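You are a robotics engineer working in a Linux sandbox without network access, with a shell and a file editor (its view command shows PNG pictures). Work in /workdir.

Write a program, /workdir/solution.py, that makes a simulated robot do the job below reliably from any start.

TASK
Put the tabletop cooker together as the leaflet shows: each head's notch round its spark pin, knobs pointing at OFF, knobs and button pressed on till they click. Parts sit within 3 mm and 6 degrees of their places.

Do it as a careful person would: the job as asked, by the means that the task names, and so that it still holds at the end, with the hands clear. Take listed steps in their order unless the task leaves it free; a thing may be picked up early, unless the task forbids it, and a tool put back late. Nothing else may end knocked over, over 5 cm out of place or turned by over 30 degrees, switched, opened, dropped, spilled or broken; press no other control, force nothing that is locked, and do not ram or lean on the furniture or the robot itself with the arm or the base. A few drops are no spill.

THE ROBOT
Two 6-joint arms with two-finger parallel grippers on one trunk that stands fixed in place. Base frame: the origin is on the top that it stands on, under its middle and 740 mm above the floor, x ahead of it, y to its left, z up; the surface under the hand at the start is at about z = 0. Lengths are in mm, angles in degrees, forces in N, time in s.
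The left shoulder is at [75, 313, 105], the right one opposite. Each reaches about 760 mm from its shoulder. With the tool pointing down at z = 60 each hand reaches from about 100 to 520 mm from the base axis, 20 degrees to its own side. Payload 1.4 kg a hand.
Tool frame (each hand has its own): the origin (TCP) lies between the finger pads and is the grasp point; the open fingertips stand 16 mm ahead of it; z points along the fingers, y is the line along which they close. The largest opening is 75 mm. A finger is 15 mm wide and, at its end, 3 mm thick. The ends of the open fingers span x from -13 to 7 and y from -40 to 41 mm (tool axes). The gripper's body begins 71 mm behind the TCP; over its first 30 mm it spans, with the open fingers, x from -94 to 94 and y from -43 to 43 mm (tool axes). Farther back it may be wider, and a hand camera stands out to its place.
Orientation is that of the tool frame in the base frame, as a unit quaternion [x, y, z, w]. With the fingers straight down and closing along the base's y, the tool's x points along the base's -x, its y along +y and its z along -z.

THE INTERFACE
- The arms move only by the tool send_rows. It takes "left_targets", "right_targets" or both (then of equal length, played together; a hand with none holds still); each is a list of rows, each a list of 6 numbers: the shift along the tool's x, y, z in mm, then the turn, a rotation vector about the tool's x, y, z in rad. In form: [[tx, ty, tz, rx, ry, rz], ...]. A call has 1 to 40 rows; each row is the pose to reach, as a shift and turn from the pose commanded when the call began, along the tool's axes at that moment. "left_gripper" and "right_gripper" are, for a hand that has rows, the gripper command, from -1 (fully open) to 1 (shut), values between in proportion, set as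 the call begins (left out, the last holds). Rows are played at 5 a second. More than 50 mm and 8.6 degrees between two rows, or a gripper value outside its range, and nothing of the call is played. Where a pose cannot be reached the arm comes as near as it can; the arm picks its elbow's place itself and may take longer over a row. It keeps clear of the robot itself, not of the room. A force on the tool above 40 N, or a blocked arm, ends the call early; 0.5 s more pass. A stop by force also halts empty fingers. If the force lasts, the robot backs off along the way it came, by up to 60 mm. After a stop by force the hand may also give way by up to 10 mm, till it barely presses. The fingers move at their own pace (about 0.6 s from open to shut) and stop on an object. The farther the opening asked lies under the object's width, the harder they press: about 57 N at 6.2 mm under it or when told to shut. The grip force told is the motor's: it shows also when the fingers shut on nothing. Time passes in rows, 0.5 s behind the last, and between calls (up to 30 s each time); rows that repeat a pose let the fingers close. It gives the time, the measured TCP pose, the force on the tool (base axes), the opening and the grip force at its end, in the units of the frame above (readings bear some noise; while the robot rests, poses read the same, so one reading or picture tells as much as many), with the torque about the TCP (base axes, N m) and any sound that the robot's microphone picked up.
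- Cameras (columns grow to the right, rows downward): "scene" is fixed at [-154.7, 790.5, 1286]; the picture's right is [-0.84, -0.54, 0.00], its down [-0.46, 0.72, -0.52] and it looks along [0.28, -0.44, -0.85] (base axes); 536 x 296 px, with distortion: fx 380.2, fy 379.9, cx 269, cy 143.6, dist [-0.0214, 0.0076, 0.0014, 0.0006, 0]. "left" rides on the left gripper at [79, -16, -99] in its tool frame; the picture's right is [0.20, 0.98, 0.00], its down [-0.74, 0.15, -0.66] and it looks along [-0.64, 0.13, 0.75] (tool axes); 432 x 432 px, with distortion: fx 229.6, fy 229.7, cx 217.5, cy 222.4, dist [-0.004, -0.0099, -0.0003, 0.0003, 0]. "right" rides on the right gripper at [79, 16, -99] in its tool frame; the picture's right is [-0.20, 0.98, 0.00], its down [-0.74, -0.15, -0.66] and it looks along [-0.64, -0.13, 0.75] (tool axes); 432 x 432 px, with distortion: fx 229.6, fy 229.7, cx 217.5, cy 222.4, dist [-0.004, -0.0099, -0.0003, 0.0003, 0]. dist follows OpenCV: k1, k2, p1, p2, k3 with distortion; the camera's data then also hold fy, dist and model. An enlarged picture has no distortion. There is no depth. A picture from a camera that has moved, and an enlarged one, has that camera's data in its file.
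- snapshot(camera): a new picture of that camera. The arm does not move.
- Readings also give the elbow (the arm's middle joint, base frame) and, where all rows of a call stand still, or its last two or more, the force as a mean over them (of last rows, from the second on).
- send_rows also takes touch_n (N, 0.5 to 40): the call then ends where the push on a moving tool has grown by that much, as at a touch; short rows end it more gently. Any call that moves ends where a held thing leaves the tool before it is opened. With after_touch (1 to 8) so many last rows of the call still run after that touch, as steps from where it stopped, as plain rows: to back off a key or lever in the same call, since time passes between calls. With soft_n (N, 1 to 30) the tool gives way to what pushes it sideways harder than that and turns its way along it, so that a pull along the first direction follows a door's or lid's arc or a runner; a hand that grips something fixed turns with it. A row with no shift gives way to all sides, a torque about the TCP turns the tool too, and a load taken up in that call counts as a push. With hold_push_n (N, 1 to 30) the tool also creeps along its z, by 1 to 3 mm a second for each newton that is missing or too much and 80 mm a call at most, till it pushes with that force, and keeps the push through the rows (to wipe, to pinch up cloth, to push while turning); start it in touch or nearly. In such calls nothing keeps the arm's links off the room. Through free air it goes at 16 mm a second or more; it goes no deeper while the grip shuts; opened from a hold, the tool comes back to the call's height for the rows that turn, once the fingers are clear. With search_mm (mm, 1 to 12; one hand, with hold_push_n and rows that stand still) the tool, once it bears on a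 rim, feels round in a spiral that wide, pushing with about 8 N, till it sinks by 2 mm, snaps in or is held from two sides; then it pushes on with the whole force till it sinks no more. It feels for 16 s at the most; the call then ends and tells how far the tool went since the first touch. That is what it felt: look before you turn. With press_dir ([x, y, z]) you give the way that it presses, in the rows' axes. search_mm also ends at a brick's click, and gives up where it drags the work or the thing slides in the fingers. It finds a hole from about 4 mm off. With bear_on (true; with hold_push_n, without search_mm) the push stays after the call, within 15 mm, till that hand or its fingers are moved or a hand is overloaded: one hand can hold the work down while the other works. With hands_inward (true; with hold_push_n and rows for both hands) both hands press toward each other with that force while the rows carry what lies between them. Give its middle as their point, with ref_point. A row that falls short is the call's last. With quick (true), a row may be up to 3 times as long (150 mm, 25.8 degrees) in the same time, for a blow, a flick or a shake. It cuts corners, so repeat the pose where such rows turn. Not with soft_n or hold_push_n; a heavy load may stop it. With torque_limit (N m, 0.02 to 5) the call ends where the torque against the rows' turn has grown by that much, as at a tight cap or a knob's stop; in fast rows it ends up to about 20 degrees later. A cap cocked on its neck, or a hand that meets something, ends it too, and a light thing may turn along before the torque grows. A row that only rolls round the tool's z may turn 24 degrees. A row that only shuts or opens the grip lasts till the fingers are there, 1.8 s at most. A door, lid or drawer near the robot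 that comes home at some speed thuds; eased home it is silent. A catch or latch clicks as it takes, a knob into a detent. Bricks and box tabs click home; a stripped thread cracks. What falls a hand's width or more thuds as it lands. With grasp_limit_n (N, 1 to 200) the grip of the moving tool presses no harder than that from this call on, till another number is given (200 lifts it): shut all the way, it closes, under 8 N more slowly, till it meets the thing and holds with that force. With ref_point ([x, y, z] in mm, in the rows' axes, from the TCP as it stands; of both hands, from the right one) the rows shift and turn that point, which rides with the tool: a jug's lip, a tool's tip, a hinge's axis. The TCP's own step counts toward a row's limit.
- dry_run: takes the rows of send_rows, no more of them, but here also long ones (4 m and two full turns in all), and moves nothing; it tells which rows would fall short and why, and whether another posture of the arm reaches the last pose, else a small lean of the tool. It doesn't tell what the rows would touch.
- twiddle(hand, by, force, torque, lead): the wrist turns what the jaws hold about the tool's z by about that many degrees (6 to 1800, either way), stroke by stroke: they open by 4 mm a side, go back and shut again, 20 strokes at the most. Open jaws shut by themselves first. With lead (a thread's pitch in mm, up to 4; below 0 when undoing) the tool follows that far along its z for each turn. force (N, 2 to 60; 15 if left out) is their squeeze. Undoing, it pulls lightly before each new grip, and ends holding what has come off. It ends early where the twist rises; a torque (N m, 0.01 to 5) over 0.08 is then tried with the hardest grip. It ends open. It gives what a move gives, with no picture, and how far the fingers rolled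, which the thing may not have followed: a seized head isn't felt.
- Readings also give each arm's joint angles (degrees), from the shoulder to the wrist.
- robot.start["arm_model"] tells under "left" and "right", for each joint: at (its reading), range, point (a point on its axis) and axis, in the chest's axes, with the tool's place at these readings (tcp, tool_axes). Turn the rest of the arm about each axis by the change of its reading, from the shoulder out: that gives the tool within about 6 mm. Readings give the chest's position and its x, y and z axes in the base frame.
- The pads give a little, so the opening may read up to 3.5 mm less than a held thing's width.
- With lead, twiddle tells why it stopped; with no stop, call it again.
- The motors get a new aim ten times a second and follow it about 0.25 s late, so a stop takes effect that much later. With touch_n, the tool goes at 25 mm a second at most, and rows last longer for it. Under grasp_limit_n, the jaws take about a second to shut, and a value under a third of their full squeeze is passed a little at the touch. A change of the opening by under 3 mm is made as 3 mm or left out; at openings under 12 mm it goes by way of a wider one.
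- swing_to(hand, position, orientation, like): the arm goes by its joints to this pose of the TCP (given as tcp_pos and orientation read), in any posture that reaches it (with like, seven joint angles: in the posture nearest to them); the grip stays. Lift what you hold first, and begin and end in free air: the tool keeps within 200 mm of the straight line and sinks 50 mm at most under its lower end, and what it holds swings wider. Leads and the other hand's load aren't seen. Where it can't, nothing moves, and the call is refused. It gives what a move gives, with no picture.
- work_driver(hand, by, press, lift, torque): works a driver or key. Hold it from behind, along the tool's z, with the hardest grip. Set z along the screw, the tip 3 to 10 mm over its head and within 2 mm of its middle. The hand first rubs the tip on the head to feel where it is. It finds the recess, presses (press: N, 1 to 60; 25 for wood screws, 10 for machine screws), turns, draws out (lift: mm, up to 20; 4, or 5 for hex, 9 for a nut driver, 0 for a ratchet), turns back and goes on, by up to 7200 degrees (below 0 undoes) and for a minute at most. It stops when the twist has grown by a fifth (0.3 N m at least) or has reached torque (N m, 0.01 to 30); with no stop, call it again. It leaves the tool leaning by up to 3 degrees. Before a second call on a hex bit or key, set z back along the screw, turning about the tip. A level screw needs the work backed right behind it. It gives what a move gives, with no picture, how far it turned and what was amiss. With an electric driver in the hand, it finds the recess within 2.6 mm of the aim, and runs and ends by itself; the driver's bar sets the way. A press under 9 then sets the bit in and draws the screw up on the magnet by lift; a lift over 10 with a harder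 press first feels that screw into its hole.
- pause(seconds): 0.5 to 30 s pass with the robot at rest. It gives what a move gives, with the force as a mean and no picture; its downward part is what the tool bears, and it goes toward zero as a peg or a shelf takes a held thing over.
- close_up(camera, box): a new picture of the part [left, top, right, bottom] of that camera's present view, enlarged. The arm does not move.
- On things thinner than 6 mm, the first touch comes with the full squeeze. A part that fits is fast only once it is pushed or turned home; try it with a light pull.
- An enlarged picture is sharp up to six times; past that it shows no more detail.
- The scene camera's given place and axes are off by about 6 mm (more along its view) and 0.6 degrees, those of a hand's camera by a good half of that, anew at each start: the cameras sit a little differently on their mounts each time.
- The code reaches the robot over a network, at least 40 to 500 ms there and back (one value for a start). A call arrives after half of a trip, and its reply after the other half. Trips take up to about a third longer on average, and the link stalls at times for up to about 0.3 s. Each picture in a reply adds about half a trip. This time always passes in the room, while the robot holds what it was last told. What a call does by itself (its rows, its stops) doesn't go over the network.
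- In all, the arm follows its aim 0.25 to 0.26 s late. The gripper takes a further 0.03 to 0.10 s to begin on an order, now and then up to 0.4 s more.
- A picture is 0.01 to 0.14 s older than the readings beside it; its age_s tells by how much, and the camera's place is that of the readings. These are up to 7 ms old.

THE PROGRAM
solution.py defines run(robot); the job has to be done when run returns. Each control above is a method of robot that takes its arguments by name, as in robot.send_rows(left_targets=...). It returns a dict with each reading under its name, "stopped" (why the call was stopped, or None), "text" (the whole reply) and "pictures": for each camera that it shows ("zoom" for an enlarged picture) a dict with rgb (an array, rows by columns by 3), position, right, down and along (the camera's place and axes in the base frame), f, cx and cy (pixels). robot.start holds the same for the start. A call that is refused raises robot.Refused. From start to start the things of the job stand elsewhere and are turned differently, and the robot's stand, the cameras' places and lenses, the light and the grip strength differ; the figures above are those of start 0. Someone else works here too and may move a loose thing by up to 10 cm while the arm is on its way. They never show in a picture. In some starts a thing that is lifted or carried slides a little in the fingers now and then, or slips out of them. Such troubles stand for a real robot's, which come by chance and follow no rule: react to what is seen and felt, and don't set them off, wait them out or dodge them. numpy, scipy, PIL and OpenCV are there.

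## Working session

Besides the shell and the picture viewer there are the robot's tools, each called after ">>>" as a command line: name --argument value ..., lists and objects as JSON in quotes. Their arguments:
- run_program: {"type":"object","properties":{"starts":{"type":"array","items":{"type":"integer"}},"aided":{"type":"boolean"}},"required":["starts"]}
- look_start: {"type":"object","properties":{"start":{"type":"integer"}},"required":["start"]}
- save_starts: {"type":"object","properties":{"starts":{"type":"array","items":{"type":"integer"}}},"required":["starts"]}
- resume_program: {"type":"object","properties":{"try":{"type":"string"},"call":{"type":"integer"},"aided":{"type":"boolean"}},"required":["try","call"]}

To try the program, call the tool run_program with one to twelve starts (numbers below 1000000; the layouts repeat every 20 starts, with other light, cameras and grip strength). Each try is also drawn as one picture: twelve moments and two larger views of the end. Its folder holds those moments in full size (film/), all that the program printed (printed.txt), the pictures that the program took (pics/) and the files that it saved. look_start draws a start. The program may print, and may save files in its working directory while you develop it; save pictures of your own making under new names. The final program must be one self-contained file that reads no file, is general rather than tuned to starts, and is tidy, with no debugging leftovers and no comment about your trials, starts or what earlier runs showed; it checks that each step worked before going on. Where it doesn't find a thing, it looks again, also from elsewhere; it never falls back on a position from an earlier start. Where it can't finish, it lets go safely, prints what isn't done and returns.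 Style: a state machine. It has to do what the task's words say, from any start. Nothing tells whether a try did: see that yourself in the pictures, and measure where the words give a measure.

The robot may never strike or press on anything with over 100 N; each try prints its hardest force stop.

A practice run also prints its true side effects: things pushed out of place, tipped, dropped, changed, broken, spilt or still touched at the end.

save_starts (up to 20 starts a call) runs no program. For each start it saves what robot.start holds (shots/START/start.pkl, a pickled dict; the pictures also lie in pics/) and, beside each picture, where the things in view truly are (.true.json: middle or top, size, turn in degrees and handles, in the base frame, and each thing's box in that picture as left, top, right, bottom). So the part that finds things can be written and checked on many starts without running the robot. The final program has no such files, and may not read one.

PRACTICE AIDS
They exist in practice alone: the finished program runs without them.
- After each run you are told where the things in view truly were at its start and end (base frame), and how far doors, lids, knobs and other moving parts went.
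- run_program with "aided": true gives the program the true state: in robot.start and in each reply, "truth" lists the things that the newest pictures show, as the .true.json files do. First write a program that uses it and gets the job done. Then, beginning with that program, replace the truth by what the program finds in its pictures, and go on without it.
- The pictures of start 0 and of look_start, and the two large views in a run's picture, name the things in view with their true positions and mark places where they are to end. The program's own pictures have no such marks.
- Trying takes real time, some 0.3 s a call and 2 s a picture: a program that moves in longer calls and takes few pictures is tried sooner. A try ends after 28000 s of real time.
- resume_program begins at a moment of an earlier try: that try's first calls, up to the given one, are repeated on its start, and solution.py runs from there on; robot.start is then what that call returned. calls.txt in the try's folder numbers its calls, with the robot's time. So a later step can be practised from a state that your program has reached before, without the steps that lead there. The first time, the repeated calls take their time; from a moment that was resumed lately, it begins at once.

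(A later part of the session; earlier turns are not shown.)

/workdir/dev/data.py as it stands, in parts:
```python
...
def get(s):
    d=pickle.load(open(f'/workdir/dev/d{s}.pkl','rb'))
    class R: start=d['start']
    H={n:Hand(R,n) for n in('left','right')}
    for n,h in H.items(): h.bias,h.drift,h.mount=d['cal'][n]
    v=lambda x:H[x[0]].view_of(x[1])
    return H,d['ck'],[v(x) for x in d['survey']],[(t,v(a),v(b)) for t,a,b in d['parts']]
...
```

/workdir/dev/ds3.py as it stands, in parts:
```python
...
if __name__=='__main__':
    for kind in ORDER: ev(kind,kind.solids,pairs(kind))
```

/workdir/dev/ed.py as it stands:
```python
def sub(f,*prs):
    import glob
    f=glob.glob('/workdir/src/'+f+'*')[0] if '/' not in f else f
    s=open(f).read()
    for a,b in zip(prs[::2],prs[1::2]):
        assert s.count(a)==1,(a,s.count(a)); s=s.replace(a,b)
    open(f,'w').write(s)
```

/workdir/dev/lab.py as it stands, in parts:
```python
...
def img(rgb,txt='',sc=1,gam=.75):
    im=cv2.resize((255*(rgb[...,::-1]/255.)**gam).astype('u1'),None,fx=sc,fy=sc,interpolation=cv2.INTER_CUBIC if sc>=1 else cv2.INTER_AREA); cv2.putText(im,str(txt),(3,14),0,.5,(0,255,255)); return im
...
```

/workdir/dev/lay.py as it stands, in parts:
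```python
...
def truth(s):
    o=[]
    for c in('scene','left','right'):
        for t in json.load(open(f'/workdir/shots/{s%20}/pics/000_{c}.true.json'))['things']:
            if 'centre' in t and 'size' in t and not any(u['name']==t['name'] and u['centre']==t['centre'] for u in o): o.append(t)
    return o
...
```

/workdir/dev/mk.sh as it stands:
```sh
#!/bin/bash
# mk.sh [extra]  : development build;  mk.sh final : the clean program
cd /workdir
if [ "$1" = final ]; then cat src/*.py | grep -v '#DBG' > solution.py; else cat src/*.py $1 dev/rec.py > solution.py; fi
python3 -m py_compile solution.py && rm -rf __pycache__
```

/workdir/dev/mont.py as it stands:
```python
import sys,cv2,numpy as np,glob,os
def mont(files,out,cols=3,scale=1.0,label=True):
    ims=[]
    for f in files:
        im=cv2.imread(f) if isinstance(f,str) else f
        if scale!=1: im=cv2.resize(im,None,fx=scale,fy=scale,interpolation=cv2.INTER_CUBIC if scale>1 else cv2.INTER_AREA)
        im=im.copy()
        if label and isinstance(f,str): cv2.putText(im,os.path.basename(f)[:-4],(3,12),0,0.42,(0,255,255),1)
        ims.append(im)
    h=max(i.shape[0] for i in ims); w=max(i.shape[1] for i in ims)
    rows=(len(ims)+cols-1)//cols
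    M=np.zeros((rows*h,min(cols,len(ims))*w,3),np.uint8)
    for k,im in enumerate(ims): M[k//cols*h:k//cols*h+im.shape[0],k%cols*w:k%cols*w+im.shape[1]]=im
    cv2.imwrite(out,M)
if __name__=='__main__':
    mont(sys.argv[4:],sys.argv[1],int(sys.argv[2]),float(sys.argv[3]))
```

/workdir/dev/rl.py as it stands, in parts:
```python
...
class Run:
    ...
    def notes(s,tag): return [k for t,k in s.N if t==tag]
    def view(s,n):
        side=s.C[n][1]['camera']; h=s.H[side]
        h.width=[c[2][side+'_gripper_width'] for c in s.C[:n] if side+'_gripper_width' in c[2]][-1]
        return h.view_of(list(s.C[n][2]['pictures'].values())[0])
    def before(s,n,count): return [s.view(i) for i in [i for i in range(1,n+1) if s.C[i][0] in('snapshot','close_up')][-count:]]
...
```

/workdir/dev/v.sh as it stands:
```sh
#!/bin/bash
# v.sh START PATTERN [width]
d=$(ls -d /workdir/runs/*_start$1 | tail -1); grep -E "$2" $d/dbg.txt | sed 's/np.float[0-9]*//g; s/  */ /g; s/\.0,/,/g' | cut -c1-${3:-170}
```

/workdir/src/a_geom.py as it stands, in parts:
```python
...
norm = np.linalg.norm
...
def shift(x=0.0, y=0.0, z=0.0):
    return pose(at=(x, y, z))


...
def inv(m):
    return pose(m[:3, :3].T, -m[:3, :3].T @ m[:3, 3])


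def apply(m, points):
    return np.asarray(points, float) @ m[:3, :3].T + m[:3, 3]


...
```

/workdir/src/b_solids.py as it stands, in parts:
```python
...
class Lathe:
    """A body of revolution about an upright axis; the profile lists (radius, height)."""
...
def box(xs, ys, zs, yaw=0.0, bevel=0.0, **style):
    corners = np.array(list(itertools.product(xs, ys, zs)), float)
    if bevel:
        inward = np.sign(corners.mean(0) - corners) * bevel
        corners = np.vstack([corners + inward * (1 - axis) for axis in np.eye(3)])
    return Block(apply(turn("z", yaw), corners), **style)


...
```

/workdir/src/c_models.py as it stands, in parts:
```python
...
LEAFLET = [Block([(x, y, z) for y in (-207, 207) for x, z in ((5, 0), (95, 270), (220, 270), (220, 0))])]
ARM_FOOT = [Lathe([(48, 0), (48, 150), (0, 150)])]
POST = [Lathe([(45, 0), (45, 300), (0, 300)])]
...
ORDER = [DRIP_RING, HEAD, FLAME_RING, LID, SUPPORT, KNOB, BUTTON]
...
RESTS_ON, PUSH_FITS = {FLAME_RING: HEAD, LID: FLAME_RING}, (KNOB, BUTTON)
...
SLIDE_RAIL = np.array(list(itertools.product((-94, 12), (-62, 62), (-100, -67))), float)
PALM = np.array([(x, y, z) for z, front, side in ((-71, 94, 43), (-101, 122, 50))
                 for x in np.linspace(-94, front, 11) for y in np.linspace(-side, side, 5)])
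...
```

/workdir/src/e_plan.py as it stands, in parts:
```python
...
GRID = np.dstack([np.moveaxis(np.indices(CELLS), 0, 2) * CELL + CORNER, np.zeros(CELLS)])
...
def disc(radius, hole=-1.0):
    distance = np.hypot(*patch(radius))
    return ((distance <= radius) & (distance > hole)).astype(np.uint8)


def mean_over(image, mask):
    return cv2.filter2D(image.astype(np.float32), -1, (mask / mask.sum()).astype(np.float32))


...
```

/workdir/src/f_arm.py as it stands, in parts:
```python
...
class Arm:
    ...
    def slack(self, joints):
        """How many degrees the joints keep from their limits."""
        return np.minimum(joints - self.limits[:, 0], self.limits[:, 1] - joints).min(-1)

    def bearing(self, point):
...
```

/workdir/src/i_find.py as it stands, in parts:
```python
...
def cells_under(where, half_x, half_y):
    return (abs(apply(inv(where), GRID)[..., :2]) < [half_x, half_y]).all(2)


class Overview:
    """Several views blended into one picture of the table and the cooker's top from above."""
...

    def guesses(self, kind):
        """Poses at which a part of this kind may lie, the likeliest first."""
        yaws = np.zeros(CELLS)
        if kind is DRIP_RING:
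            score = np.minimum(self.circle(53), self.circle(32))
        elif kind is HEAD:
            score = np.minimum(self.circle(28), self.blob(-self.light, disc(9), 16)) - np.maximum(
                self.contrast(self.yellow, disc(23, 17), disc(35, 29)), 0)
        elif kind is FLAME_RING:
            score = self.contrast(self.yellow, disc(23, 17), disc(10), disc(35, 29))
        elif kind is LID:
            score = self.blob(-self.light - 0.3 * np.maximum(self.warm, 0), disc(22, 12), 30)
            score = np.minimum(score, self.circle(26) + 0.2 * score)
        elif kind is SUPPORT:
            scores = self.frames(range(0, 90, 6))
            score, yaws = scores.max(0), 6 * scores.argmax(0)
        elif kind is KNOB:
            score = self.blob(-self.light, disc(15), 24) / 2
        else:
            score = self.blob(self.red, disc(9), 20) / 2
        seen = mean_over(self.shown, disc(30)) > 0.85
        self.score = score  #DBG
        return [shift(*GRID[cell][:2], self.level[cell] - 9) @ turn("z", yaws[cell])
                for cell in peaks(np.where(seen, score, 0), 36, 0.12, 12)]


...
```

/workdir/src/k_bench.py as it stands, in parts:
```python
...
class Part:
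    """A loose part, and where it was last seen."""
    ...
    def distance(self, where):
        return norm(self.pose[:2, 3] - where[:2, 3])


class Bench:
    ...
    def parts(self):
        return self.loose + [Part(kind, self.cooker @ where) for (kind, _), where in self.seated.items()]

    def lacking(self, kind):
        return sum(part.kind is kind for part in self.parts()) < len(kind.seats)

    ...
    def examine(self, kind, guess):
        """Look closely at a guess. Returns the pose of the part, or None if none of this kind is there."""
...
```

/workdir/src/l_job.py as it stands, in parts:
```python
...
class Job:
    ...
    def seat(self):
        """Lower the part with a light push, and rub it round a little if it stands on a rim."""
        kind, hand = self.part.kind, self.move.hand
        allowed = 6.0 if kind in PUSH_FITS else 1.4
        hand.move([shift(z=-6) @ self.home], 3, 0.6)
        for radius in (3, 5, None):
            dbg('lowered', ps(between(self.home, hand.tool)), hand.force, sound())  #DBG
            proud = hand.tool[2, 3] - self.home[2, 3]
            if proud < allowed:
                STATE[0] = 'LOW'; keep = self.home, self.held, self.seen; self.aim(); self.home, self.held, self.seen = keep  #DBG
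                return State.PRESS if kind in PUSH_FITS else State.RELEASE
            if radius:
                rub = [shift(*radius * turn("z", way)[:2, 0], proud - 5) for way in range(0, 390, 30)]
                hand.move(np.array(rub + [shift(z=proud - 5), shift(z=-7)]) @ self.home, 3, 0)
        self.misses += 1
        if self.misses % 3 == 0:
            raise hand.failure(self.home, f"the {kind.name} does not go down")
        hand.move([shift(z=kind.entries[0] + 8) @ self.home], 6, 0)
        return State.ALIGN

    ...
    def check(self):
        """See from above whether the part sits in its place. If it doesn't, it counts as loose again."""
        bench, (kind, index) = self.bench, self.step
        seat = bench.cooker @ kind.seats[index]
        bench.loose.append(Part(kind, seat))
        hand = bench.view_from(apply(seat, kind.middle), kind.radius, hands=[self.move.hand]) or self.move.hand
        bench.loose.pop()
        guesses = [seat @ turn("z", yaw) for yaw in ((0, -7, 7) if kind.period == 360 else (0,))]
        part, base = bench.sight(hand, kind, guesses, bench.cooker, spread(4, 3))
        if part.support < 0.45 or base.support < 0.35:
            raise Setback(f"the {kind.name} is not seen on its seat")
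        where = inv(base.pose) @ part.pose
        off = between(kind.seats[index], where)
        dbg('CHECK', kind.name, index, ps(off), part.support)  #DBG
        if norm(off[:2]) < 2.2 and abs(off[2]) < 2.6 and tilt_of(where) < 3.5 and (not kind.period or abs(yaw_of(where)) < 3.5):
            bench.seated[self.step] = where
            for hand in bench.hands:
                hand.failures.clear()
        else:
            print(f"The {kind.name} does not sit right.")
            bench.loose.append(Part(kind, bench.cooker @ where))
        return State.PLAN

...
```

```bash
cd /workdir/dev; export OMP_NUM_THREADS=1 OPENBLAS_NUM_THREADS=1; cat > /tmp/e.py <<'EOF'
import sys; sys.path.insert(0,'/workdir/dev')
from ed import sub
sub('c_','''ARM_FOOT = [Lathe([(48, 0), (48, 150), (0, 150)])]''','''ARM_FOOT = [Lathe([(35, 0), (35, 150), (0, 150)]), box((-45, 50), (-130, 130), (0, 25))]''',
'''PALM = np''','''HAND_CORNERS = np.array([(75, 0, -115), (-25, 45, -75), (-25, -45, -75)])
PALM = np''')
sub('f_','''        """How many degrees the joints keep from their limits."""
        return np.minimum(joints - self.limits[:, 0], self.limits[:, 1] - joints).min(-1)
''','''        """About how many degrees the joints keep from their limits, and the hand from the arm's own foot."""
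        angles = np.radians(joints.reshape(-1, 6))
        dips = angles[:, 1:4].cumsum(1)
        wrist = np.c_[self.offset + np.sin(dips) @ self.lengths, np.zeros(len(dips)), np.cos(dips) @ self.lengths]
        rot = Rotation.from_euler("YXZ", np.c_[dips[:, 2], angles[:, 4:]]).as_matrix()
        x, y, z = (wrist[..., None] + rot @ (self.tip + HAND_CORNERS).T).transpose(1, 0, 2)
        gap = norm([x, y, np.maximum(0, z - 85)], axis=0).min(1).reshape(joints.shape[:-1]) - 89
        return np.minimum(gap, np.minimum(joints - self.limits[:, 0], self.limits[:, 1] - joints).min(-1))
''')
sub('l_','''        allowed = 6.0 if kind in PUSH_FITS else 1.4
''','','''            if proud < allowed:''','''            if proud < kind.entries[-1] / 2:''',
'''norm(off[:2]) < 2.2''','''norm(off[:2]) < 2.6''',
'''        for kind in ORDER:
            for guess in overview.guesses(kind):
                if not bench.lacking(kind):
                    break
                x, y, _ = apply(inv(bench.leaflet), guess[:3, 3])
                if (x > 10 and abs(y) < 210) or any(part.distance(guess) < min(part.kind.radius, 70) for part in bench.loose):
                    continue
                same = [part.pose for part in known if part.kind is kind and part.distance(guess) < 12]
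                where = same[0] if same else bench.examine(kind, guess)
                if where is not None and not any(part.kind is kind and part.distance(where) < 10 for part in bench.parts()):
                    bench.loose.append(Part(kind, where))
''','''        guesses = [(rank, kind, guess) for kind in ORDER for rank, guess in enumerate(overview.guesses(kind, bench.leaflet))]
        for _, kind, guess in sorted(guesses, key=lambda entry: entry[0]):
            if not bench.lacking(kind) or any(part.distance(guess) < min(part.kind.radius, 70) for part in bench.loose):
                continue
            same = [part.pose for part in known if part.kind is kind and part.distance(guess) < 12]
            where = same[0] if same else bench.examine(kind, guess)
            if where is not None and not any(part.kind is kind and part.distance(where) < 10 for part in bench.parts()):
                bench.loose.append(Part(kind, where))
''')
sub('i_','def guesses(self, kind):','def guesses(self, kind, leaflet):',
'''        seen = mean_over(self.shown, disc(30)) > 0.85
''','''        seen = (mean_over(self.shown, disc(30)) > 0.85) & (GRID[..., 0] > 105) & ~cells_under(leaflet @ shift(310), 300, 210)
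''')
EOF
python3 /tmp/e.py; python3 p2.py 7 013_start6 013_start20 1 4 3 7 14 | sed 's/, /,/g' | grep -v 'cant 0 seat'
```

```text
013_start6 knob 0 (488.0 -116.7 4.3 y84.7 t30.2) right inf 23.3 35 lean 40 cant 0 (314.0 -142.0 11.5 y60.0 t5.0) [[14,49,45,78,-30,-28],[34,-16,130,28,2,6]] 4s
013_start20 lid 1 (206.7 340.6 4.7 y0.1 t24.8) left 14.9 14.9 52 lean -10 cant 5 seat [[-2,-33,137,64,-5,40],[-28,15,82,85,-11,91]] 1s
013_start20 knob 0 (524.5 -138.9 1.6 y-7.7 t23.8) right 22.2 21.0 35 lean 40 cant 0 (168.0 202.0 1.5 y30.0 t5.0) [[12,47,48,68,-22,-12],[78,33,76,35,1,7]] 4s
013_start20 knob 1 (587.3 376.2 1.4 y174.7 t0.7) left inf 19.3 11.5 lean 25 cant 5 (286.0 462.0 10.0 y150.0 t0.0) [[10,53,35,71,10,13],[41,0,109,64,23,68]] 4s
1 lid 1 (213.4 294.3 7.0 y0.1 t32.2) left inf 30.1 52 lean -45 cant 5 (272.0 326.0 16.2 y-30.0 t23.0) [[5,2,116,77,5,-6],[0,21,94,87,-5,14]] 1s
4 lid 1 (211.5 345.5 8.2 y0.1 t33.4) left inf 28.1 52 lean -40 cant 5 (282.0 388.0 14.9 y-30.0 t18.0) [[18,-2,118,73,3,3],[11,25,90,87,-9,21]] 1s
4 knob 1 (567.4 400.5 0.7 y154.3 t0.6) left inf 13.1 35 lean 20 cant 0 (160.0 94.0 0.0 y30.0 t0.0) [[11,53,37,73,-8,-26],[-60,-13,127,50,11,25]] 4s
3 lid 1 (210.6 310.3 6.8 y0.1 t31.4) left inf 27.5 52 lean -45 cant 0 (302.0 332.0 16.2 y0.0 t23.0) [[3,-2,119,73,-1,0],[6,25,88,86,-2,3]] 2s
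7 knob 1 (510.0 352.4 9.2 y-170.8 t0.8) left inf 11.6 11.5 lean 10 cant 0 (176.0 162.0 0.0 y60.0 t0.0) [[6,45,47,80,-2,-3],[-54,-17,126,69,8,66]] 4s
14 knob 0 (498.4 -192.8 7.6 y-105.7 t0.9) right 10.7 10.7 11.5 lean 0 cant 5 seat [[10,34,65,77,3,114],[48,30,61,90,0,47]] 0s
14 knob 1 (590.4 331.0 0.1 y88.0 t1.9) left inf 28.0 35 lean 40 cant 0 (290.0 436.0 11.5 y150.0 t5.0) [[10,46,55,56,31,52],[35,-18,132,34,11,18]] 4s
[-11,-11,-11,-6,-6,-6,-6,17,18]
```

```bash
cd /workdir/dev; export OMP_NUM_THREADS=1 OPENBLAS_NUM_THREADS=1; python3 p2.py 4.5 013_start6 | sed 's/, /,/g' | grep lid; ./mk.sh
```

```text
013_start6 lid 1 (169.4 340.6 8.9 y0.0 t0.2) left 5.6 5.6 52 lean -5 cant 0 seat [[44,-24,133,74,5,-42],[-10,18,77,87,5,-48]] 0s
```

>>> run_program --starts '[26,28,9,11,15,36,18,59]' --aided false

```text
start 26: the program ran to its end; ended at 733 s after 577 calls; force stops 0; side effects: none; picture: runs/015_start26/film.png
truly, at the start (base frame, mm): tabletop cooker middle [331.0, 125.0, 41.0], turned -93.0 degrees; drip ring middle [232.0, 566.0, 16.0], turned 127.0 degrees; burner head middle [363.0, 362.0, 20.0], turned -115.0 degrees; flame ring middle [283.0, 362.0, 17.0], turned -90.0 degrees; burner lid middle [169.0, 343.0, 16.0], turned -170.0 degrees; pan support middle [401.0, 535.0, 28.0], turned -93.0 degrees; drip ring middle [227.0, -276.0, 16.0], turned 5.0 degrees; burner head middle [415.0, -154.0, 20.0], turned -100.0 degrees; flame ring middle [305.0, -89.0, 17.0], turned 5.0 degrees; burner lid middle [175.0, -111.0, 16.0], turned -67.0 degrees; pan support middle [411.0, -295.0, 28.0], turned 26.0 degrees; cooker knob middle [463.0, 372.0, 24.0], turned -90.0 degrees; cooker knob middle [493.0, -117.0, 20.0], turned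 -5.0 degrees; spark button middle [311.0, 425.0, 19.0], turned -90.0 degrees; drying board middle [323.0, 445.0, 5.0], turned -90.0 degrees; drying board middle [323.0, -185.0, 5.0], turned -90.0 degrees
truly, at the end (base frame, mm): tabletop cooker middle [331.0, 125.0, 41.0], turned -93.0 degrees; drip ring middle [362.0, 201.0, 62.0], turned 52.0 degrees; burner head middle [362.0, 201.0, 70.0], turned -93.0 degrees; flame ring middle [363.0, 201.0, 81.0], turned -122.0 degrees; burner lid middle [363.0, 202.0, 88.0], turned 142.0 degrees; pan support middle [362.0, 201.0, 79.0], turned 177.0 degrees; drip ring middle [355.0, 45.0, 62.0], turned 19.0 degrees; burner head middle [355.0, 45.0, 70.0], turned -93.0 degrees; flame ring middle [355.0, 45.0, 81.0], turned 31.0 degrees; burner lid middle [356.0, 45.0, 88.0], turned -24.0 degrees; pan support middle [355.0, 45.0, 79.0], turned 87.0 degrees; cooker knob middle [244.0, 207.0, 72.0], turned -93.0 degrees; cooker knob middle [237.0, 51.0, 72.0], turned -93.0 degrees; spark button middle [241.0, 129.0, 67.0], turned -153.0 degrees; drying board middle [323.0, 445.0, 5.0], turned -90.0 degrees; drying board middle [323.0, -185.0, 5.0], turned -90.0 degrees
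The cooker is put together.

start 28: the program ran to its end; ended at 685 s after 580 calls; force stops 0; side effects: none; picture: runs/015_start28/film.png
truly, at the start (base frame, mm): tabletop cooker middle [358.0, 80.0, 41.0], turned -90.0 degrees; drip ring middle [205.0, 480.0, 14.0], turned -145.0 degrees; burner head middle [409.0, 316.0, 20.0], turned -116.0 degrees; flame ring middle [310.0, 315.0, 17.0], turned 118.0 degrees; burner lid middle [228.0, 291.0, 16.0], turned -101.0 degrees; pan support middle [549.0, 430.0, 28.0], turned -126.0 degrees; drip ring middle [267.0, -337.0, 16.0], turned -97.0 degrees; burner head middle [413.0, -152.0, 20.0], turned -65.0 degrees; flame ring middle [333.0, -152.0, 17.0], turned -90.0 degrees; burner lid middle [205.0, -128.0, 13.0], turned 61.0 degrees; pan support middle [462.0, -298.0, 33.0], turned -9.0 degrees; cooker knob middle [489.0, 315.0, 24.0], turned -91.0 degrees; spark button middle [379.0, 451.0, 19.0], turned 50.0 degrees; drying board middle [373.0, -235.0, 5.0], turned -90.0 degrees; drying board middle [370.0, 400.0, 5.0], turned -91.0 degrees; cooker leaflet middle [643.0, 80.0, 133.0], turned -90.0 degrees
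truly, at the end (base frame, mm): tabletop cooker middle [358.0, 80.0, 41.0], turned -90.0 degrees; drip ring middle [386.0, 158.0, 62.0], turned 138.0 degrees; burner head middle [386.0, 158.0, 70.0], turned -90.0 degrees; flame ring middle [386.0, 158.0, 81.0], turned 103.0 degrees; burner lid middle [386.0, 158.0, 88.0], turned -161.0 degrees; pan support middle [386.0, 158.0, 79.0], turned 90.0 degrees; drip ring middle [386.0, 2.0, 62.0], turned -53.0 degrees; burner head middle [386.0, 2.0, 70.0], turned -90.0 degrees; flame ring middle [386.0, 1.0, 81.0], turned -75.0 degrees; burner lid middle [386.0, 1.0, 88.0], turned 163.0 degrees; pan support middle [386.0, 1.0, 79.0], turned 0.0 degrees; cooker knob middle [268.0, 158.0, 72.0], turned -90.0 degrees; cooker knob middle [268.0, 2.0, 72.0], turned -90.0 degrees; spark button middle [268.0, 80.0, 67.0], turned -25.0 degrees; drying board middle [370.0, 400.0, 5.0], turned -91.0 degrees; drying board middle [373.0, -235.0, 5.0], turned -90.0 degrees
The cooker is put together.

start 9: the program ran to its end; ended at 642 s after 556 calls; force stops 0; side effects: none; picture: runs/015_start9/film.png
truly, at the start (base frame, mm): tabletop cooker middle [358.0, 130.0, 41.0], turned -90.0 degrees; drip ring middle [225.0, 554.0, 14.0], turned 35.0 degrees; burner head middle [413.0, 362.0, 20.0], turned -115.0 degrees; flame ring middle [278.0, 330.0, 17.0], turned -83.0 degrees; burner lid middle [253.0, 417.0, 16.0], turned -172.0 degrees; pan support middle [508.0, 532.0, 28.0], turned 19.0 degrees; drip ring middle [237.0, -263.0, 16.0], turned -50.0 degrees; burner head middle [365.0, -116.0, 20.0], turned 109.0 degrees; flame ring middle [354.0, -269.0, 17.0], turned -64.0 degrees; pan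 support middle [489.0, -223.0, 28.0], turned -94.0 degrees; cooker knob middle [524.0, 402.0, 24.0], turned -89.0 degrees; cooker knob middle [444.0, -93.0, 24.0], turned -88.0 degrees; spark button middle [360.0, 452.0, 19.0], turned -12.0 degrees; drying board middle [373.0, 445.0, 5.0], turned -90.0 degrees; drying board middle [327.0, -181.0, 5.0], turned -88.0 degrees; napkin middle [154.0, 839.0, 17.0], its own corners [[125.0, 813.0, 1.0], [70.0, 874.0, 10.0], [194.0, 982.0, 1.0], [226.0, 742.0, 4.0]], 32% lying open
truly, at the end (base frame, mm): tabletop cooker middle [358.0, 130.0, 41.0], turned -90.0 degrees; drip ring middle [386.0, 208.0, 62.0], turned -56.0 degrees; burner head middle [386.0, 208.0, 70.0], turned -89.0 degrees; flame ring middle [387.0, 208.0, 81.0], turned -158.0 degrees; burner lid middle [386.0, 208.0, 88.0], turned 143.0 degrees; pan support middle [387.0, 208.0, 79.0], turned 0.0 degrees; drip ring middle [386.0, 52.0, 62.0], turned 15.0 degrees; burner head middle [386.0, 52.0, 70.0], turned -90.0 degrees; flame ring middle [386.0, 52.0, 81.0], turned -34.0 degrees; burner lid middle [386.0, 52.0, 88.0], turned -89.0 degrees; pan support middle [386.0, 52.0, 79.0], turned 0.0 degrees; cooker knob middle [268.0, 208.0, 72.0], turned -90.0 degrees; cooker knob middle [268.0, 52.0, 72.0], turned -90.0 degrees; spark button middle [268.0, 130.0, 67.0], turned -87.0 degrees; drying board middle [373.0, 445.0, 5.0], turned -90.0 degrees; drying board middle [327.0, -181.0, 5.0], turned -88.0 degrees
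The cooker is put together.

start 11: the program ran to its end; ended at 923 s after 764 calls; force stops 1, the hardest at 40 N; side effects: none; picture: runs/015_start11/film.png
truly, at the start (base frame, mm): tabletop cooker middle [358.0, 80.0, 41.0], turned -90.0 degrees; drip ring middle [224.0, 523.0, 13.0], turned -129.0 degrees; burner head middle [413.0, 312.0, 20.0], turned -115.0 degrees; flame ring middle [322.0, 285.0, 17.0], turned -118.0 degrees; burner lid middle [229.0, 338.0, 16.0], turned 103.0 degrees; pan support middle [472.0, 440.0, 33.0], turned 86.0 degrees; drip ring middle [213.0, -337.0, 15.0], turned 163.0 degrees; burner head middle [382.0, -169.0, 20.0], turned 41.0 degrees; burner lid middle [334.0, -254.0, 16.0], turned 89.0 degrees; pan support middle [460.0, -305.0, 33.0], turned 163.0 degrees; cooker knob middle [511.0, 320.0, 24.0], turned -157.0 degrees; cooker knob middle [487.0, -170.0, 24.0], turned -94.0 degrees; spark button middle [367.0, 466.0, 19.0], turned -27.0 degrees; drying board middle [362.0, -245.0, 5.0], turned -94.0 degrees; drying board middle [373.0, 395.0, 5.0], turned -90.0 degrees; cooker leaflet middle [645.0, 103.0, 133.0], turned -90.0 degrees
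truly, at the end (base frame, mm): tabletop cooker middle [358.0, 80.0, 41.0], turned -90.0 degrees; drip ring middle [386.0, 158.0, 62.0], turned 143.0 degrees; burner head middle [386.0, 158.0, 70.0], turned -90.0 degrees; flame ring middle [387.0, 158.0, 81.0], turned 167.0 degrees; burner lid middle [386.0, 158.0, 88.0], turned 42.0 degrees; pan support middle [386.0, 158.0, 79.0], turned 90.0 degrees; drip ring middle [387.0, 2.0, 62.0], turned -93.0 degrees; burner head middle [386.0, 2.0, 70.0], turned -90.0 degrees; flame ring middle [387.0, 2.0, 81.0], turned -3.0 degrees; burner lid middle [387.0, 2.0, 88.0], turned 118.0 degrees; pan support middle [385.0, 2.0, 79.0], turned 180.0 degrees; cooker knob middle [268.0, 158.0, 72.0], turned -91.0 degrees; cooker knob middle [268.0, 2.0, 72.0], turned -90.0 degrees; spark button middle [268.0, 80.0, 67.0], turned -102.0 degrees; drying board middle [373.0, 395.0, 5.0], turned -90.0 degrees; drying board middle [362.0, -245.0, 5.0], turned -94.0 degrees
PLAN: a knob is not in view
SURVEY: the right arm stopped: stopped in row 9 (right hand): the arm was blocked; the commanded pose is now the measured one
PLAN: a knob is not in view
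SURVEY: the right arm stopped: stopped in row 5 (right hand): the force on the tool passed its limit at 40 N (the readings are from after the stop); the commanded pose is now the measured one
The cooker is put together.

start 15: the program ran to its end; ended at 840 s after 676 calls; force stops 0; side effects: none; picture: runs/015_start15/film.png
truly, at the start (base frame, mm): tabletop cooker middle [337.0, 191.0, 41.0], turned -90.0 degrees; drip ring middle [240.0, 565.0, 16.0], turned 104.0 degrees; burner head middle [413.0, 412.0, 20.0], turned -115.0 degrees; flame ring middle [333.0, 412.0, 17.0], turned -90.0 degrees; burner lid middle [206.0, 424.0, 13.0], turned -50.0 degrees; pan support middle [454.0, 625.0, 28.0], turned -103.0 degrees; drip ring middle [270.0, -262.0, 15.0], turned -16.0 degrees; burner head middle [413.0, -52.0, 20.0], turned -65.0 degrees; flame ring middle [297.0, -37.0, 17.0], turned -16.0 degrees; burner lid middle [205.0, -32.0, 13.0], turned 94.0 degrees; pan support middle [523.0, -190.0, 28.0], turned -84.0 degrees; cooker knob middle [547.0, 430.0, 19.0], turned 81.0 degrees; cooker knob middle [504.0, -74.0, 24.0], turned 104.0 degrees; spark button middle [307.0, 466.0, 19.0], turned 25.0 degrees; drying board middle [373.0, -135.0, 5.0], turned -90.0 degrees; drying board middle [373.0, 495.0, 5.0], turned -90.0 degrees
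truly, at the end (base frame, mm): tabletop cooker middle [337.0, 191.0, 41.0], turned -90.0 degrees; drip ring middle [365.0, 269.0, 62.0], turned 44.0 degrees; burner head middle [365.0, 270.0, 70.0], turned -91.0 degrees; flame ring middle [364.0, 270.0, 81.0], turned -110.0 degrees; burner lid middle [364.0, 270.0, 88.0], turned -102.0 degrees; pan support middle [366.0, 269.0, 79.0], turned -180.0 degrees; drip ring middle [366.0, 114.0, 62.0], turned 55.0 degrees; burner head middle [366.0, 113.0, 70.0], turned -89.0 degrees; flame ring middle [366.0, 112.0, 81.0], turned 0.0 degrees; burner lid middle [366.0, 112.0, 88.0], turned -150.0 degrees; pan support middle [366.0, 113.0, 79.0], turned 0.0 degrees; cooker knob middle [247.0, 269.0, 72.0], turned -90.0 degrees; cooker knob middle [248.0, 113.0, 72.0], turned -90.0 degrees; spark button middle [247.0, 191.0, 67.0], turned -35.0 degrees; drying board middle [371.0, 494.0, 5.0], turned -90.0 degrees; drying board middle [373.0, -135.0, 5.0], turned -90.0 degrees
GRASP: the fingers do not get round the lid
GRASP: the pan support is no longer where it was
The cooker is put together.

start 36: the program ran to its end; ended at 736 s after 567 calls; force stops 0; side effects: none; picture: runs/015_start36/film.png
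truly, at the start (base frame, mm): tabletop cooker middle [349.0, 39.0, 41.0], turned -88.0 degrees; drip ring middle [240.0, 439.0, 16.0], turned -112.0 degrees; burner head middle [427.0, 284.0, 20.0], turned -146.0 degrees; flame ring middle [333.0, 262.0, 17.0], turned -90.0 degrees; burner lid middle [253.0, 262.0, 16.0], turned -90.0 degrees; pan support middle [399.0, 479.0, 28.0], turned -164.0 degrees; drip ring middle [294.0, -378.0, 16.0], turned 83.0 degrees; burner head middle [413.0, -202.0, 20.0], turned -65.0 degrees; flame ring middle [293.0, -175.0, 17.0], turned 48.0 degrees; burner lid middle [206.0, -171.0, 13.0], turned -5.0 degrees; pan support middle [488.0, -401.0, 28.0], turned 4.0 degrees; cooker knob middle [503.0, 270.0, 24.0], turned 1.0 degrees; cooker knob middle [545.0, -233.0, 20.0], turned 147.0 degrees; spark button middle [361.0, 325.0, 19.0], turned -90.0 degrees; drying board middle [373.0, -285.0, 5.0], turned -90.0 degrees; drying board middle [373.0, 345.0, 5.0], turned -90.0 degrees
truly, at the end (base frame, mm): tabletop cooker middle [349.0, 39.0, 41.0], turned -88.0 degrees; drip ring middle [375.0, 117.0, 62.0], turned -170.0 degrees; burner head middle [375.0, 118.0, 70.0], turned -88.0 degrees; flame ring middle [375.0, 117.0, 81.0], turned -117.0 degrees; burner lid middle [376.0, 117.0, 88.0], turned -104.0 degrees; pan support middle [374.0, 117.0, 79.0], turned -178.0 degrees; drip ring middle [379.0, -38.0, 62.0], turned 144.0 degrees; burner head middle [380.0, -39.0, 70.0], turned -88.0 degrees; flame ring middle [379.0, -39.0, 81.0], turned 65.0 degrees; burner lid middle [379.0, -40.0, 88.0], turned 93.0 degrees; pan support middle [380.0, -38.0, 79.0], turned 2.0 degrees; cooker knob middle [257.0, 114.0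, 72.0], turned -88.0 degrees; cooker knob middle [261.0, -42.0, 72.0], turned -88.0 degrees; spark button middle [259.0, 36.0, 67.0], turned -134.0 degrees; drying board middle [373.0, 345.0, 5.0], turned -90.0 degrees; drying board middle [373.0, -285.0, 5.0], turned -90.0 degrees
The cooker is put together.

start 18: the program ran to its end; ended at 668 s after 536 calls; force stops 0; side effects: none; picture: runs/015_start18/film.png
truly, at the start (base frame, mm): tabletop cooker middle [345.0, 70.0, 41.0], turned -90.0 degrees; drip ring middle [248.0, 517.0, 16.0], turned -145.0 degrees; burner head middle [420.0, 339.0, 20.0], turned 23.0 degrees; flame ring middle [333.0, 312.0, 17.0], turned -90.0 degrees; burner lid middle [240.0, 288.0, 16.0], turned -156.0 degrees; pan support middle [441.0, 533.0, 28.0], turned 134.0 degrees; drip ring middle [233.0, -314.0, 16.0], turned -50.0 degrees; burner head middle [410.0, -165.0, 20.0], turned -68.0 degrees; flame ring middle [318.0, -152.0, 17.0], turned 9.0 degrees; burner lid middle [224.0, -186.0, 16.0], turned -122.0 degrees; pan support middle [463.0, -365.0, 28.0], turned -124.0 degrees; cooker knob middle [531.0, 343.0, 24.0], turned -171.0 degrees; cooker knob middle [486.0, -207.0, 24.0], turned -108.0 degrees; spark button middle [361.0, 375.0, 19.0], turned -90.0 degrees; drying board middle [366.0, -246.0, 5.0], turned -93.0 degrees; drying board middle [373.0, 395.0, 5.0], turned -90.0 degrees
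truly, at the end (base frame, mm): tabletop cooker middle [345.0, 70.0, 41.0], turned -90.0 degrees; drip ring middle [374.0, 148.0, 62.0], turned 143.0 degrees; burner head middle [373.0, 147.0, 70.0], turned -90.0 degrees; flame ring middle [373.0, 147.0, 81.0], turned -120.0 degrees; burner lid middle [374.0, 147.0, 88.0], turned 143.0 degrees; pan support middle [374.0, 147.0, 79.0], turned 90.0 degrees; drip ring middle [373.0, -8.0, 62.0], turned 27.0 degrees; burner head middle [373.0, -8.0, 70.0], turned -90.0 degrees; flame ring middle [373.0, -8.0, 81.0], turned 23.0 degrees; burner lid middle [373.0, -8.0, 88.0], turned -92.0 degrees; pan support middle [373.0, -9.0, 79.0], turned -90.0 degrees; cooker knob middle [256.0, 148.0, 72.0], turned -90.0 degrees; cooker knob middle [255.0, -8.0, 72.0], turned -90.0 degrees; spark button middle [255.0, 70.0, 67.0], turned -149.0 degrees; drying board middle [373.0, 395.0, 5.0], turned -90.0 degrees; drying board middle [366.0, -246.0, 5.0], turned -93.0 degrees
The cooker is put together.

start 59: the program ran to its end; ended at 501 s after 401 calls; force stops 0; side effects: none; picture: runs/015_start59/film.png
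truly, at the start (base frame, mm): tabletop cooker middle [358.0, -20.0, 41.0], turned -90.0 degrees; drip ring middle [241.0, 410.0, 15.0], turned -120.0 degrees; burner head middle [413.0, 212.0, 20.0], turned -115.0 degrees; flame ring middle [320.0, 183.0, 17.0], turned 1.0 degrees; burner lid middle [208.0, 207.0, 14.0], turned 57.0 degrees; pan support middle [463.0, 398.0, 28.0], turned -111.0 degrees; drip ring middle [216.0, -372.0, 16.0], turned -81.0 degrees; burner head middle [413.0, -252.0, 20.0], turned -65.0 degrees; flame ring middle [322.0, -348.0, 17.0], turned 107.0 degrees; burner lid middle [310.0, -226.0, 16.0], turned -162.0 degrees; pan support middle [460.0, -371.0, 33.0], turned -4.0 degrees; cooker knob middle [498.0, 236.0, 24.0], turned 137.0 degrees; cooker knob middle [493.0, -252.0, 24.0], turned -90.0 degrees; spark button middle [361.0, 275.0, 19.0], turned -90.0 degrees; drying board middle [373.0, 295.0, 5.0], turned -90.0 degrees; drying board middle [373.0, -335.0, 5.0], turned -90.0 degrees
truly, at the end (base frame, mm): tabletop cooker middle [358.0, -20.0, 41.0], turned -90.0 degrees; drip ring middle [385.0, 58.0, 62.0], turned 150.0 degrees; burner head middle [386.0, 57.0, 70.0], turned -90.0 degrees; flame ring middle [387.0, 57.0, 81.0], turned 60.0 degrees; burner lid middle [208.0, 207.0, 14.0], turned 57.0 degrees; pan support middle [463.0, 398.0, 28.0], turned -111.0 degrees; drip ring middle [386.0, -98.0, 62.0], turned -53.0 degrees; burner head middle [379.0, -95.0, 78.0], turned -65.0 degrees; flame ring middle [375.0, -93.0, 88.0], turned 172.0 degrees; burner lid middle [310.0, -226.0, 16.0], turned -162.0 degrees; pan support middle [460.0, -371.0, 33.0], turned -4.0 degrees; cooker knob middle [498.0, 236.0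, 24.0], turned 137.0 degrees; cooker knob middle [493.0, -252.0, 24.0], turned -90.0 degrees; spark button middle [361.0, 275.0, 19.0], turned -90.0 degrees; drying board middle [373.0, -335.0, 5.0], turned -90.0 degrees; drying board middle [373.0, 295.0, 5.0], turned -90.0 degrees
GRASP: the fingers missed the lid
ALIGN: the lid has turned in the fingers
RECOVER: no free spot for the lid
RECOVER: no free spot for the lid
RECOVER: no free spot for the lid
RECOVER: no free spot for the lid
RECOVER: no free spot for the lid
Not fitted: lid, lid, pan support, pan support, knob, knob, spark button
```

```bash
cd /workdir; dev/v.sh 59 'examine lid|again|plan lid|SETBACK' 210 | head -24;  grep -A8 'plan lid' runs/015_start59/dbg.txt | grep -E 'pre| at |width|sight' | cut -c1-150; echo; dev/v.sh 11 'examine knob|SETBACK' 150 | head -30; echo;  grep -B5 SETBACK runs/015_start15/dbg.txt | grep -E 'plan|pre| at ' | cut -c1-220
```

```text
[79 108s] examine lid (206.0 208.0 9.0 y0.0 t0.0) [((0.9), '(212.9 206.2 6.5 y0.0 t32.3)'), ((0.85), '(209.1 204.8 5.9 y0.0 t12.0)')]
[81 111s] again [((0.87), '(212.9 206.2 6.5 y0.0 t32.3)'), ((0.58), '(209.1 204.8 5.9 y0.0 t12.0)'), ((0.58), '(209.1 204.8 5.9 y0.0 t12.0)'), ((0.59), '(209.1 204.8 5.9 y1.0 t12.0)'), ((0.58), '(209.1 204.8 5.
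[95 138s] examine lid (496.0 242.0 9.0 y0.0 t0.0) [((0.4), '(507.0 244.1 10.7 y1.9 t35.6)'), ((0.34), '(502.0 241.5 -0.8 y0.0 t12.8)')]
[101 151s] examine lid (386.0 66.0 56.0 y0.0 t0.0) [((0.81), '(374.5 67.0 73.0 y-0.0 t0.6)'), ((0.81), '(374.5 67.0 73.0 y-0.0 t0.6)')]
[103 154s] again [((0.78), '(374.5 67.0 73.0 y-0.0 t0.6)'), ((0.78), '(374.5 67.0 73.0 y-0.0 t0.6)'), ((0.78), '(374.5 67.0 73.0 y0.4 t0.6)'), ((0.78), '(374.5 67.0 73.0 y0.0 t0.6)'), ((0.78), '(374.5 67.0 73.0
[322 402s] plan lid 0 (374.5 67.0 73.0 y-0.0 t0.6) left cost 6.66 6.66 hold (0, 0, 9.5) lean 25 cant 0 goal (389.3 -98.9 81.0 y-14.9 t0.0) [[-36, 14, 83, 61, -2, -5], [-50, 46, 33, 79, -1, -4]]
[331 412s] SETBACK the fingers missed the lid
[371 464s] examine lid (382.0 -102.0 56.0 y0.0 t0.0) [((0.65), '(376.4 -100.4 63.6 y1.9 t9.4)'), ((0.59), '(372.6 -106.1 78.1 y0.2 t2.2)')]
[373 467s] again [((0.57), '(376.4 -100.4 63.6 y1.9 t9.4)'), ((0.38), '(372.6 -106.1 78.1 y0.2 t2.2)'), ((0.38), '(372.6 -106.1 78.0 y-0.0 t2.3)'), ((0.49), '(372.6 -106.1 78.0 y-0.0 t2.3)'), ((0.48), '(382.1 -
[373 467s] plan lid 0 (376.4 -100.4 63.6 y1.9 t9.4) right cost 7.47 7.47 hold (0, 0, 9.5) lean 10 cant 0 goal (389.3 -98.9 81.0 y30.1 t0.0) [[25, 23, 72, 77, -8, 27], [30, 25, 64, 81, -2, 3]]
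[395 490s] SETBACK the lid has turned in the fingers
[395 490s] SETBACK no free spot for the lid
[395 490s] SETBACK no free spot for the lid
[395 490s] SETBACK no free spot for the lid
[395 490s] SETBACK no free spot for the lid
[395 490s] SETBACK no free spot for the lid
[327 407s] pre [-7.7 -0.4 -6.   0.8  3.5  0. ] 0.64 97
[330 410s] at [-0.4 -0.3  0.8 -0.   0.1  0.1] [ 1.2 -1.2  1.3]
[331 412s] width 0.0 44.8
[378 474s] pre [-2.9  1.6  0.2 -2.7  1.3  0.1] 0.54 84
[381 477s] at [-0.1 -0.4  0.2  0.1 -0.1  0.1] [2.7 0.1 1.6]
[382 478s] width 55.4 59.1
[386 481s] sight lid (44.3 -74.3 55.4 y29.6 t6.8) 0.5 94 | cooker [-1.6  0.3 -1.3 -0.3  0.   0.2] 0.75 331

[83 111s] examine knob (484.0 -172.0 9.0 y0.0 t0.0) [((0.85), '(487.5 -170.8 6.7 y-3.7 t0.8)'), ((0.85), '(487.5 -170.8 6.7 y-3.8 t0.8)')]
[99 139s] examine knob (512.0 322.0 9.0 y0.0 t0.0) [((0.28), '(517.8 319.6 7.7 y86.7 t25.1)'), ((0.27), '(515.9 319.6 5.3 y-94.1 t5.3)')]
[105 151s] examine knob (504.0 -534.0 9.0 y0.0 t0.0) [((0.15), '(503.3 -531.8 3.9 y-175.2 t28.3)'), ((0.14), '(517.0 -548.5 15.8 y50.4 t35.0)')]
[107 155s] examine knob (538.0 486.0 9.0 y0.0 t0.0) [((0.21), '(529.4 485.1 8.5 y92.3 t14.3)'), ((0.2), '(537.7 479.9 -2.3 y78.7 t2.8)')]
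[109 160s] examine knob (296.0 256.0 9.0 y0.0 t0.0) [((0.17), '(296.7 253.2 6.2 y-61.3 t25.5)'), ((0.15), '(303.8 275.1 6.4 y91.2 t27.7)')]
[111 164s] examine knob (436.0 106.0 56.0 y0.0 t0.0) [((0.23), '(430.8 114.8 68.0 y85.4 t40.0)'), ((0.21), '(445.8 112.2 51.6 y63.9 t33.8)')]
[472 554s] SETBACK a knob is not in view
[512 602s] examine knob (512.0 322.0 9.0 y0.0 t0.0) [((0.29), '(515.7 319.9 4.7 y-93.3 t5.3)'), ((0.28), '(515.7 319.9 4.8 y-93.4 t5.4)')]
[513 607s] SETBACK the right arm stopped: stopped in row 9 (right hand): the arm was blocked; the commanded pose is now the measured one
[555 659s] examine knob (510.0 322.0 9.0 y0.0 t0.0) [((0.29), '(512.2 319.4 9.9 y-79.6 t8.5)'), ((0.27), '(516.1 319.2 5.2 y-94.7 t1.5)')]
[557 663s] examine knob (508.0 -532.0 9.0 y0.0 t0.0) [((0.14), '(514.1 -545.9 10.3 y39.4 t20.0)'), ((0.14), '(515.8 -547.5 21.1 y-113.0 t32.5)')]
[559 667s] examine knob (450.0 104.0 56.0 y0.0 t0.0) [((0.16), '(450.7 105.7 50.1 y-79.8 t24.8)')]
[561 670s] examine knob (706.0 -514.0 9.0 y0.0 t0.0) [((0.29), '(700.0 -490.1 -8.8 y104.9 t28.9)'), ((0.25), '(699.1 -491.2 -8.3 y-119.5 t28.8)')]
[563 673s] examine knob (442.0 60.0 56.0 y0.0 t0.0) [((0.34), '(443.7 50.0 61.2 y-83.6 t22.4)'), ((0.19), '(441.1 51.6 57.8 y86.9 t20.6)')]
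[565 676s] examine knob (342.0 110.0 56.0 y0.0 t0.0) [((0.38), '(341.2 114.5 54.7 y143.3 t27.0)'), ((0.27), '(353.6 104.6 51.0 y-0.6 t4.4)')]
[567 680s] examine knob (376.0 162.0 56.0 y0.0 t0.0) [((0.23), '(367.1 180.5 40.8 y113.5 t1.5)')]
[569 683s] examine knob (338.0 58.0 56.0 y0.0 t0.0) [((0.27), '(349.7 61.7 50.5 y4.6 t25.1)'), ((0.27), '(344.7 54.4 57.9 y0.2 t26.6)')]
[571 686s] examine knob (390.0 4.0 56.0 y0.0 t0.0) []
[573 690s] examine knob (446.0 212.0 56.0 y0.0 t0.0) [((0.26), '(444.0 189.7 43.9 y89.6 t3.1)'), ((0.25), '(442.6 198.4 67.2 y95.4 t22.2)')]
[576 698s] examine knob (338.0 -56.0 56.0 y0.0 t0.0) [((0.2), '(340.0 -52.0 47.2 y-2.1 t18.5)'), ((0.17), '(336.9 -51.8 37.8 y88.6 t29.2)')]
[576 698s] SETBACK a knob is not in view
[618 749s] examine knob (512.0 322.0 9.0 y0.0 t0.0) [((0.26), '(515.8 318.7 4.9 y86.4 t4.0)'), ((0.26), '(515.8 318.7 4.9 y86.4 t4.1)')]
[619 753s] SETBACK the right arm stopped: stopped in row 5 (right hand): the force on the tool passed its limit at 40 N (the readings are from after t
[658 800s] examine knob (512.0 322.0 9.0 y0.0 t0.0) [((0.65), '(515.4 320.0 8.8 y-67.2 t0.4)'), ((0.28), '(515.7 320.1 8.3 y-92.7 t0.5)')]

[327 389s] plan lid 1 (209.6 427.8 6.6 y5.0 t28.7) left cost 7.21 7.21 hold (0, 0, 9.5) lean 10 cant 0 goal (365.3 272.2 81.0 y-149.8 t0.0) [[61, -27, 141, 59, 15, -96], [-5, 14, 81, 82, -1, -4]]
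[331 398s] pre [ 2.7  0.4  0.6 -0.7 -0.3 -0.1] 0.84 123
[335 401s] at [ -1.5   0.2 -24.   -0.   -0.1  -0.3] [-1.2  0.6  0.6]
[450 541s] plan pan support 1 (458.1 626.7 8.3 y77.3 t4.5) left cost 9.13 9.13 hold (-40, 0, 41) lean 25 cant 0 goal (365.3 272.2 55.3 y0.2 t0.0) [[33, 50, 34, 87, -14, -41], [-6, -9, 105, 65, -3, -5]]
[454 547s] pre [-8.8  4.9 10.2  1.3 -0.3 -1.2] 0.11 370
```

```bash
cd /workdir/dev; export OMP_NUM_THREADS=1 OPENBLAS_NUM_THREADS=1; cat > x1.py <<'EOF'
from rl import *
R=Run(59); S=R.notes('survey')[0]; V=R.before(S['n'],S['count']); o=Overview(V,R.ck)
a=img(np.clip(np.exp(o.colours),0,255).astype('u1'))[::-1,::-1][:,100:]; a=cv2.resize(a,(648,432))
b=[img(R.view(101).rgb)]
R=Run(11); b+=[img(R.view(99).rgb)]
for n in(513,619): print(R.C[n][2]['right_tcp_pos'],R.C[n][2]['right_joint angles'],R.C[n][2]['right_contact_force'])
cv2.imwrite('m.png',np.hstack([a]+b))
EOF
python3 x1.py; ./v.sh 15 'examine pan' 150; python3 -c "
from lay import *
import collections
for s in range(20):
    T=truth(s); c=[t for t in T if t['name']=='tabletop cooker'][0]['centre']; P=np.array([t['centre'] for t in T if t['name'] in('drip ring','burner head','flame ring','burner lid','pan support','cooker knob','spark button')]); print(s,c[:2],(P.min(0)-c)[:2],(P.max(0)-c)[:2],end='; ')
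" | sed 's/\.0//g; s/  */ /g'
```

```text
[468.3, -500.5, 160.8] [-27.5, 35.3, 0.0, 49.9, 74.3, 86.5, 0.7] [3.5, -1.1, 2.4]
[469.8, -464.5, 167.0] [-23.2, 34.4, 0.0, 49.5, 77.5, 86.7, 1.1] [-0.9, 0.6, 0.1]
[87 114s] examine pan support (460.0 634.0 9.0 y78.0 t0.0) [((0.86), '(458.1 626.7 8.3 y77.3 t4.5)'), ((0.86), '(458.1 626.7 8.3 y77.3 t4.5)')]
[103 144s] examine pan support (526.0 -188.0 9.0 y6.0 t0.0) [((0.86), '(523.5 -191.5 -0.9 y6.1 t5.7)'), ((0.86), '(523.5 -191.5 -0.9 y6.1 t5.7)')]
[496 597s] examine pan support (506.0 698.0 9.0 y66.0 t0.0) [((0.8), '(506.2 697.6 3.8 y73.0 t0.5)'), ((0.8), '(506.2 697.6 3.8 y73.0 t0.5)')]
0 [358, 130] [-154. -446.] [227. 428.]; 1 [344, 76] [-136. -439.] [149. 452.]; 2 [381, 87] [-177. -426.] [176. 384.]; 3 [370, 75] [-164. -442.] [126. 407.]; 4 [358, 130] [-153. -377.] [208. 443.]; 5 [391, 75] [-159. -440.] [136. 462.]; 6 [331, 125] [-162. -420.] [162. 441.]; 7 [373, 87] [-165. -455.] [135. 429.]; 8 [358, 80] [-153. -417.] [191. 400.]; 9 [358, 130] [-133. -399.] [166. 424.]; 10 [358, 80] [-129. -443.] [179. 450.]; 11 [358, 80] [-145. -417.] [153. 443.]; 12 [379, 225] [-151. -439.] [199. 390.]; 13 [313, 128] [-141. -387.] [179. 461.]; 14 [374, 78] [-170. -404.] [216. 448.]; 15 [337, 191] [-132. -453.] [210. 434.]; 16 [349, 39] [-143. -440.] [196. 440.]; 17 [351, 85] [-124. -434.] [158. 403.]; 18 [345, 70] [-121. -435.] [186. 463.]; 19 [358, -20] [-150. -352.] [140. 430.]; 
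```

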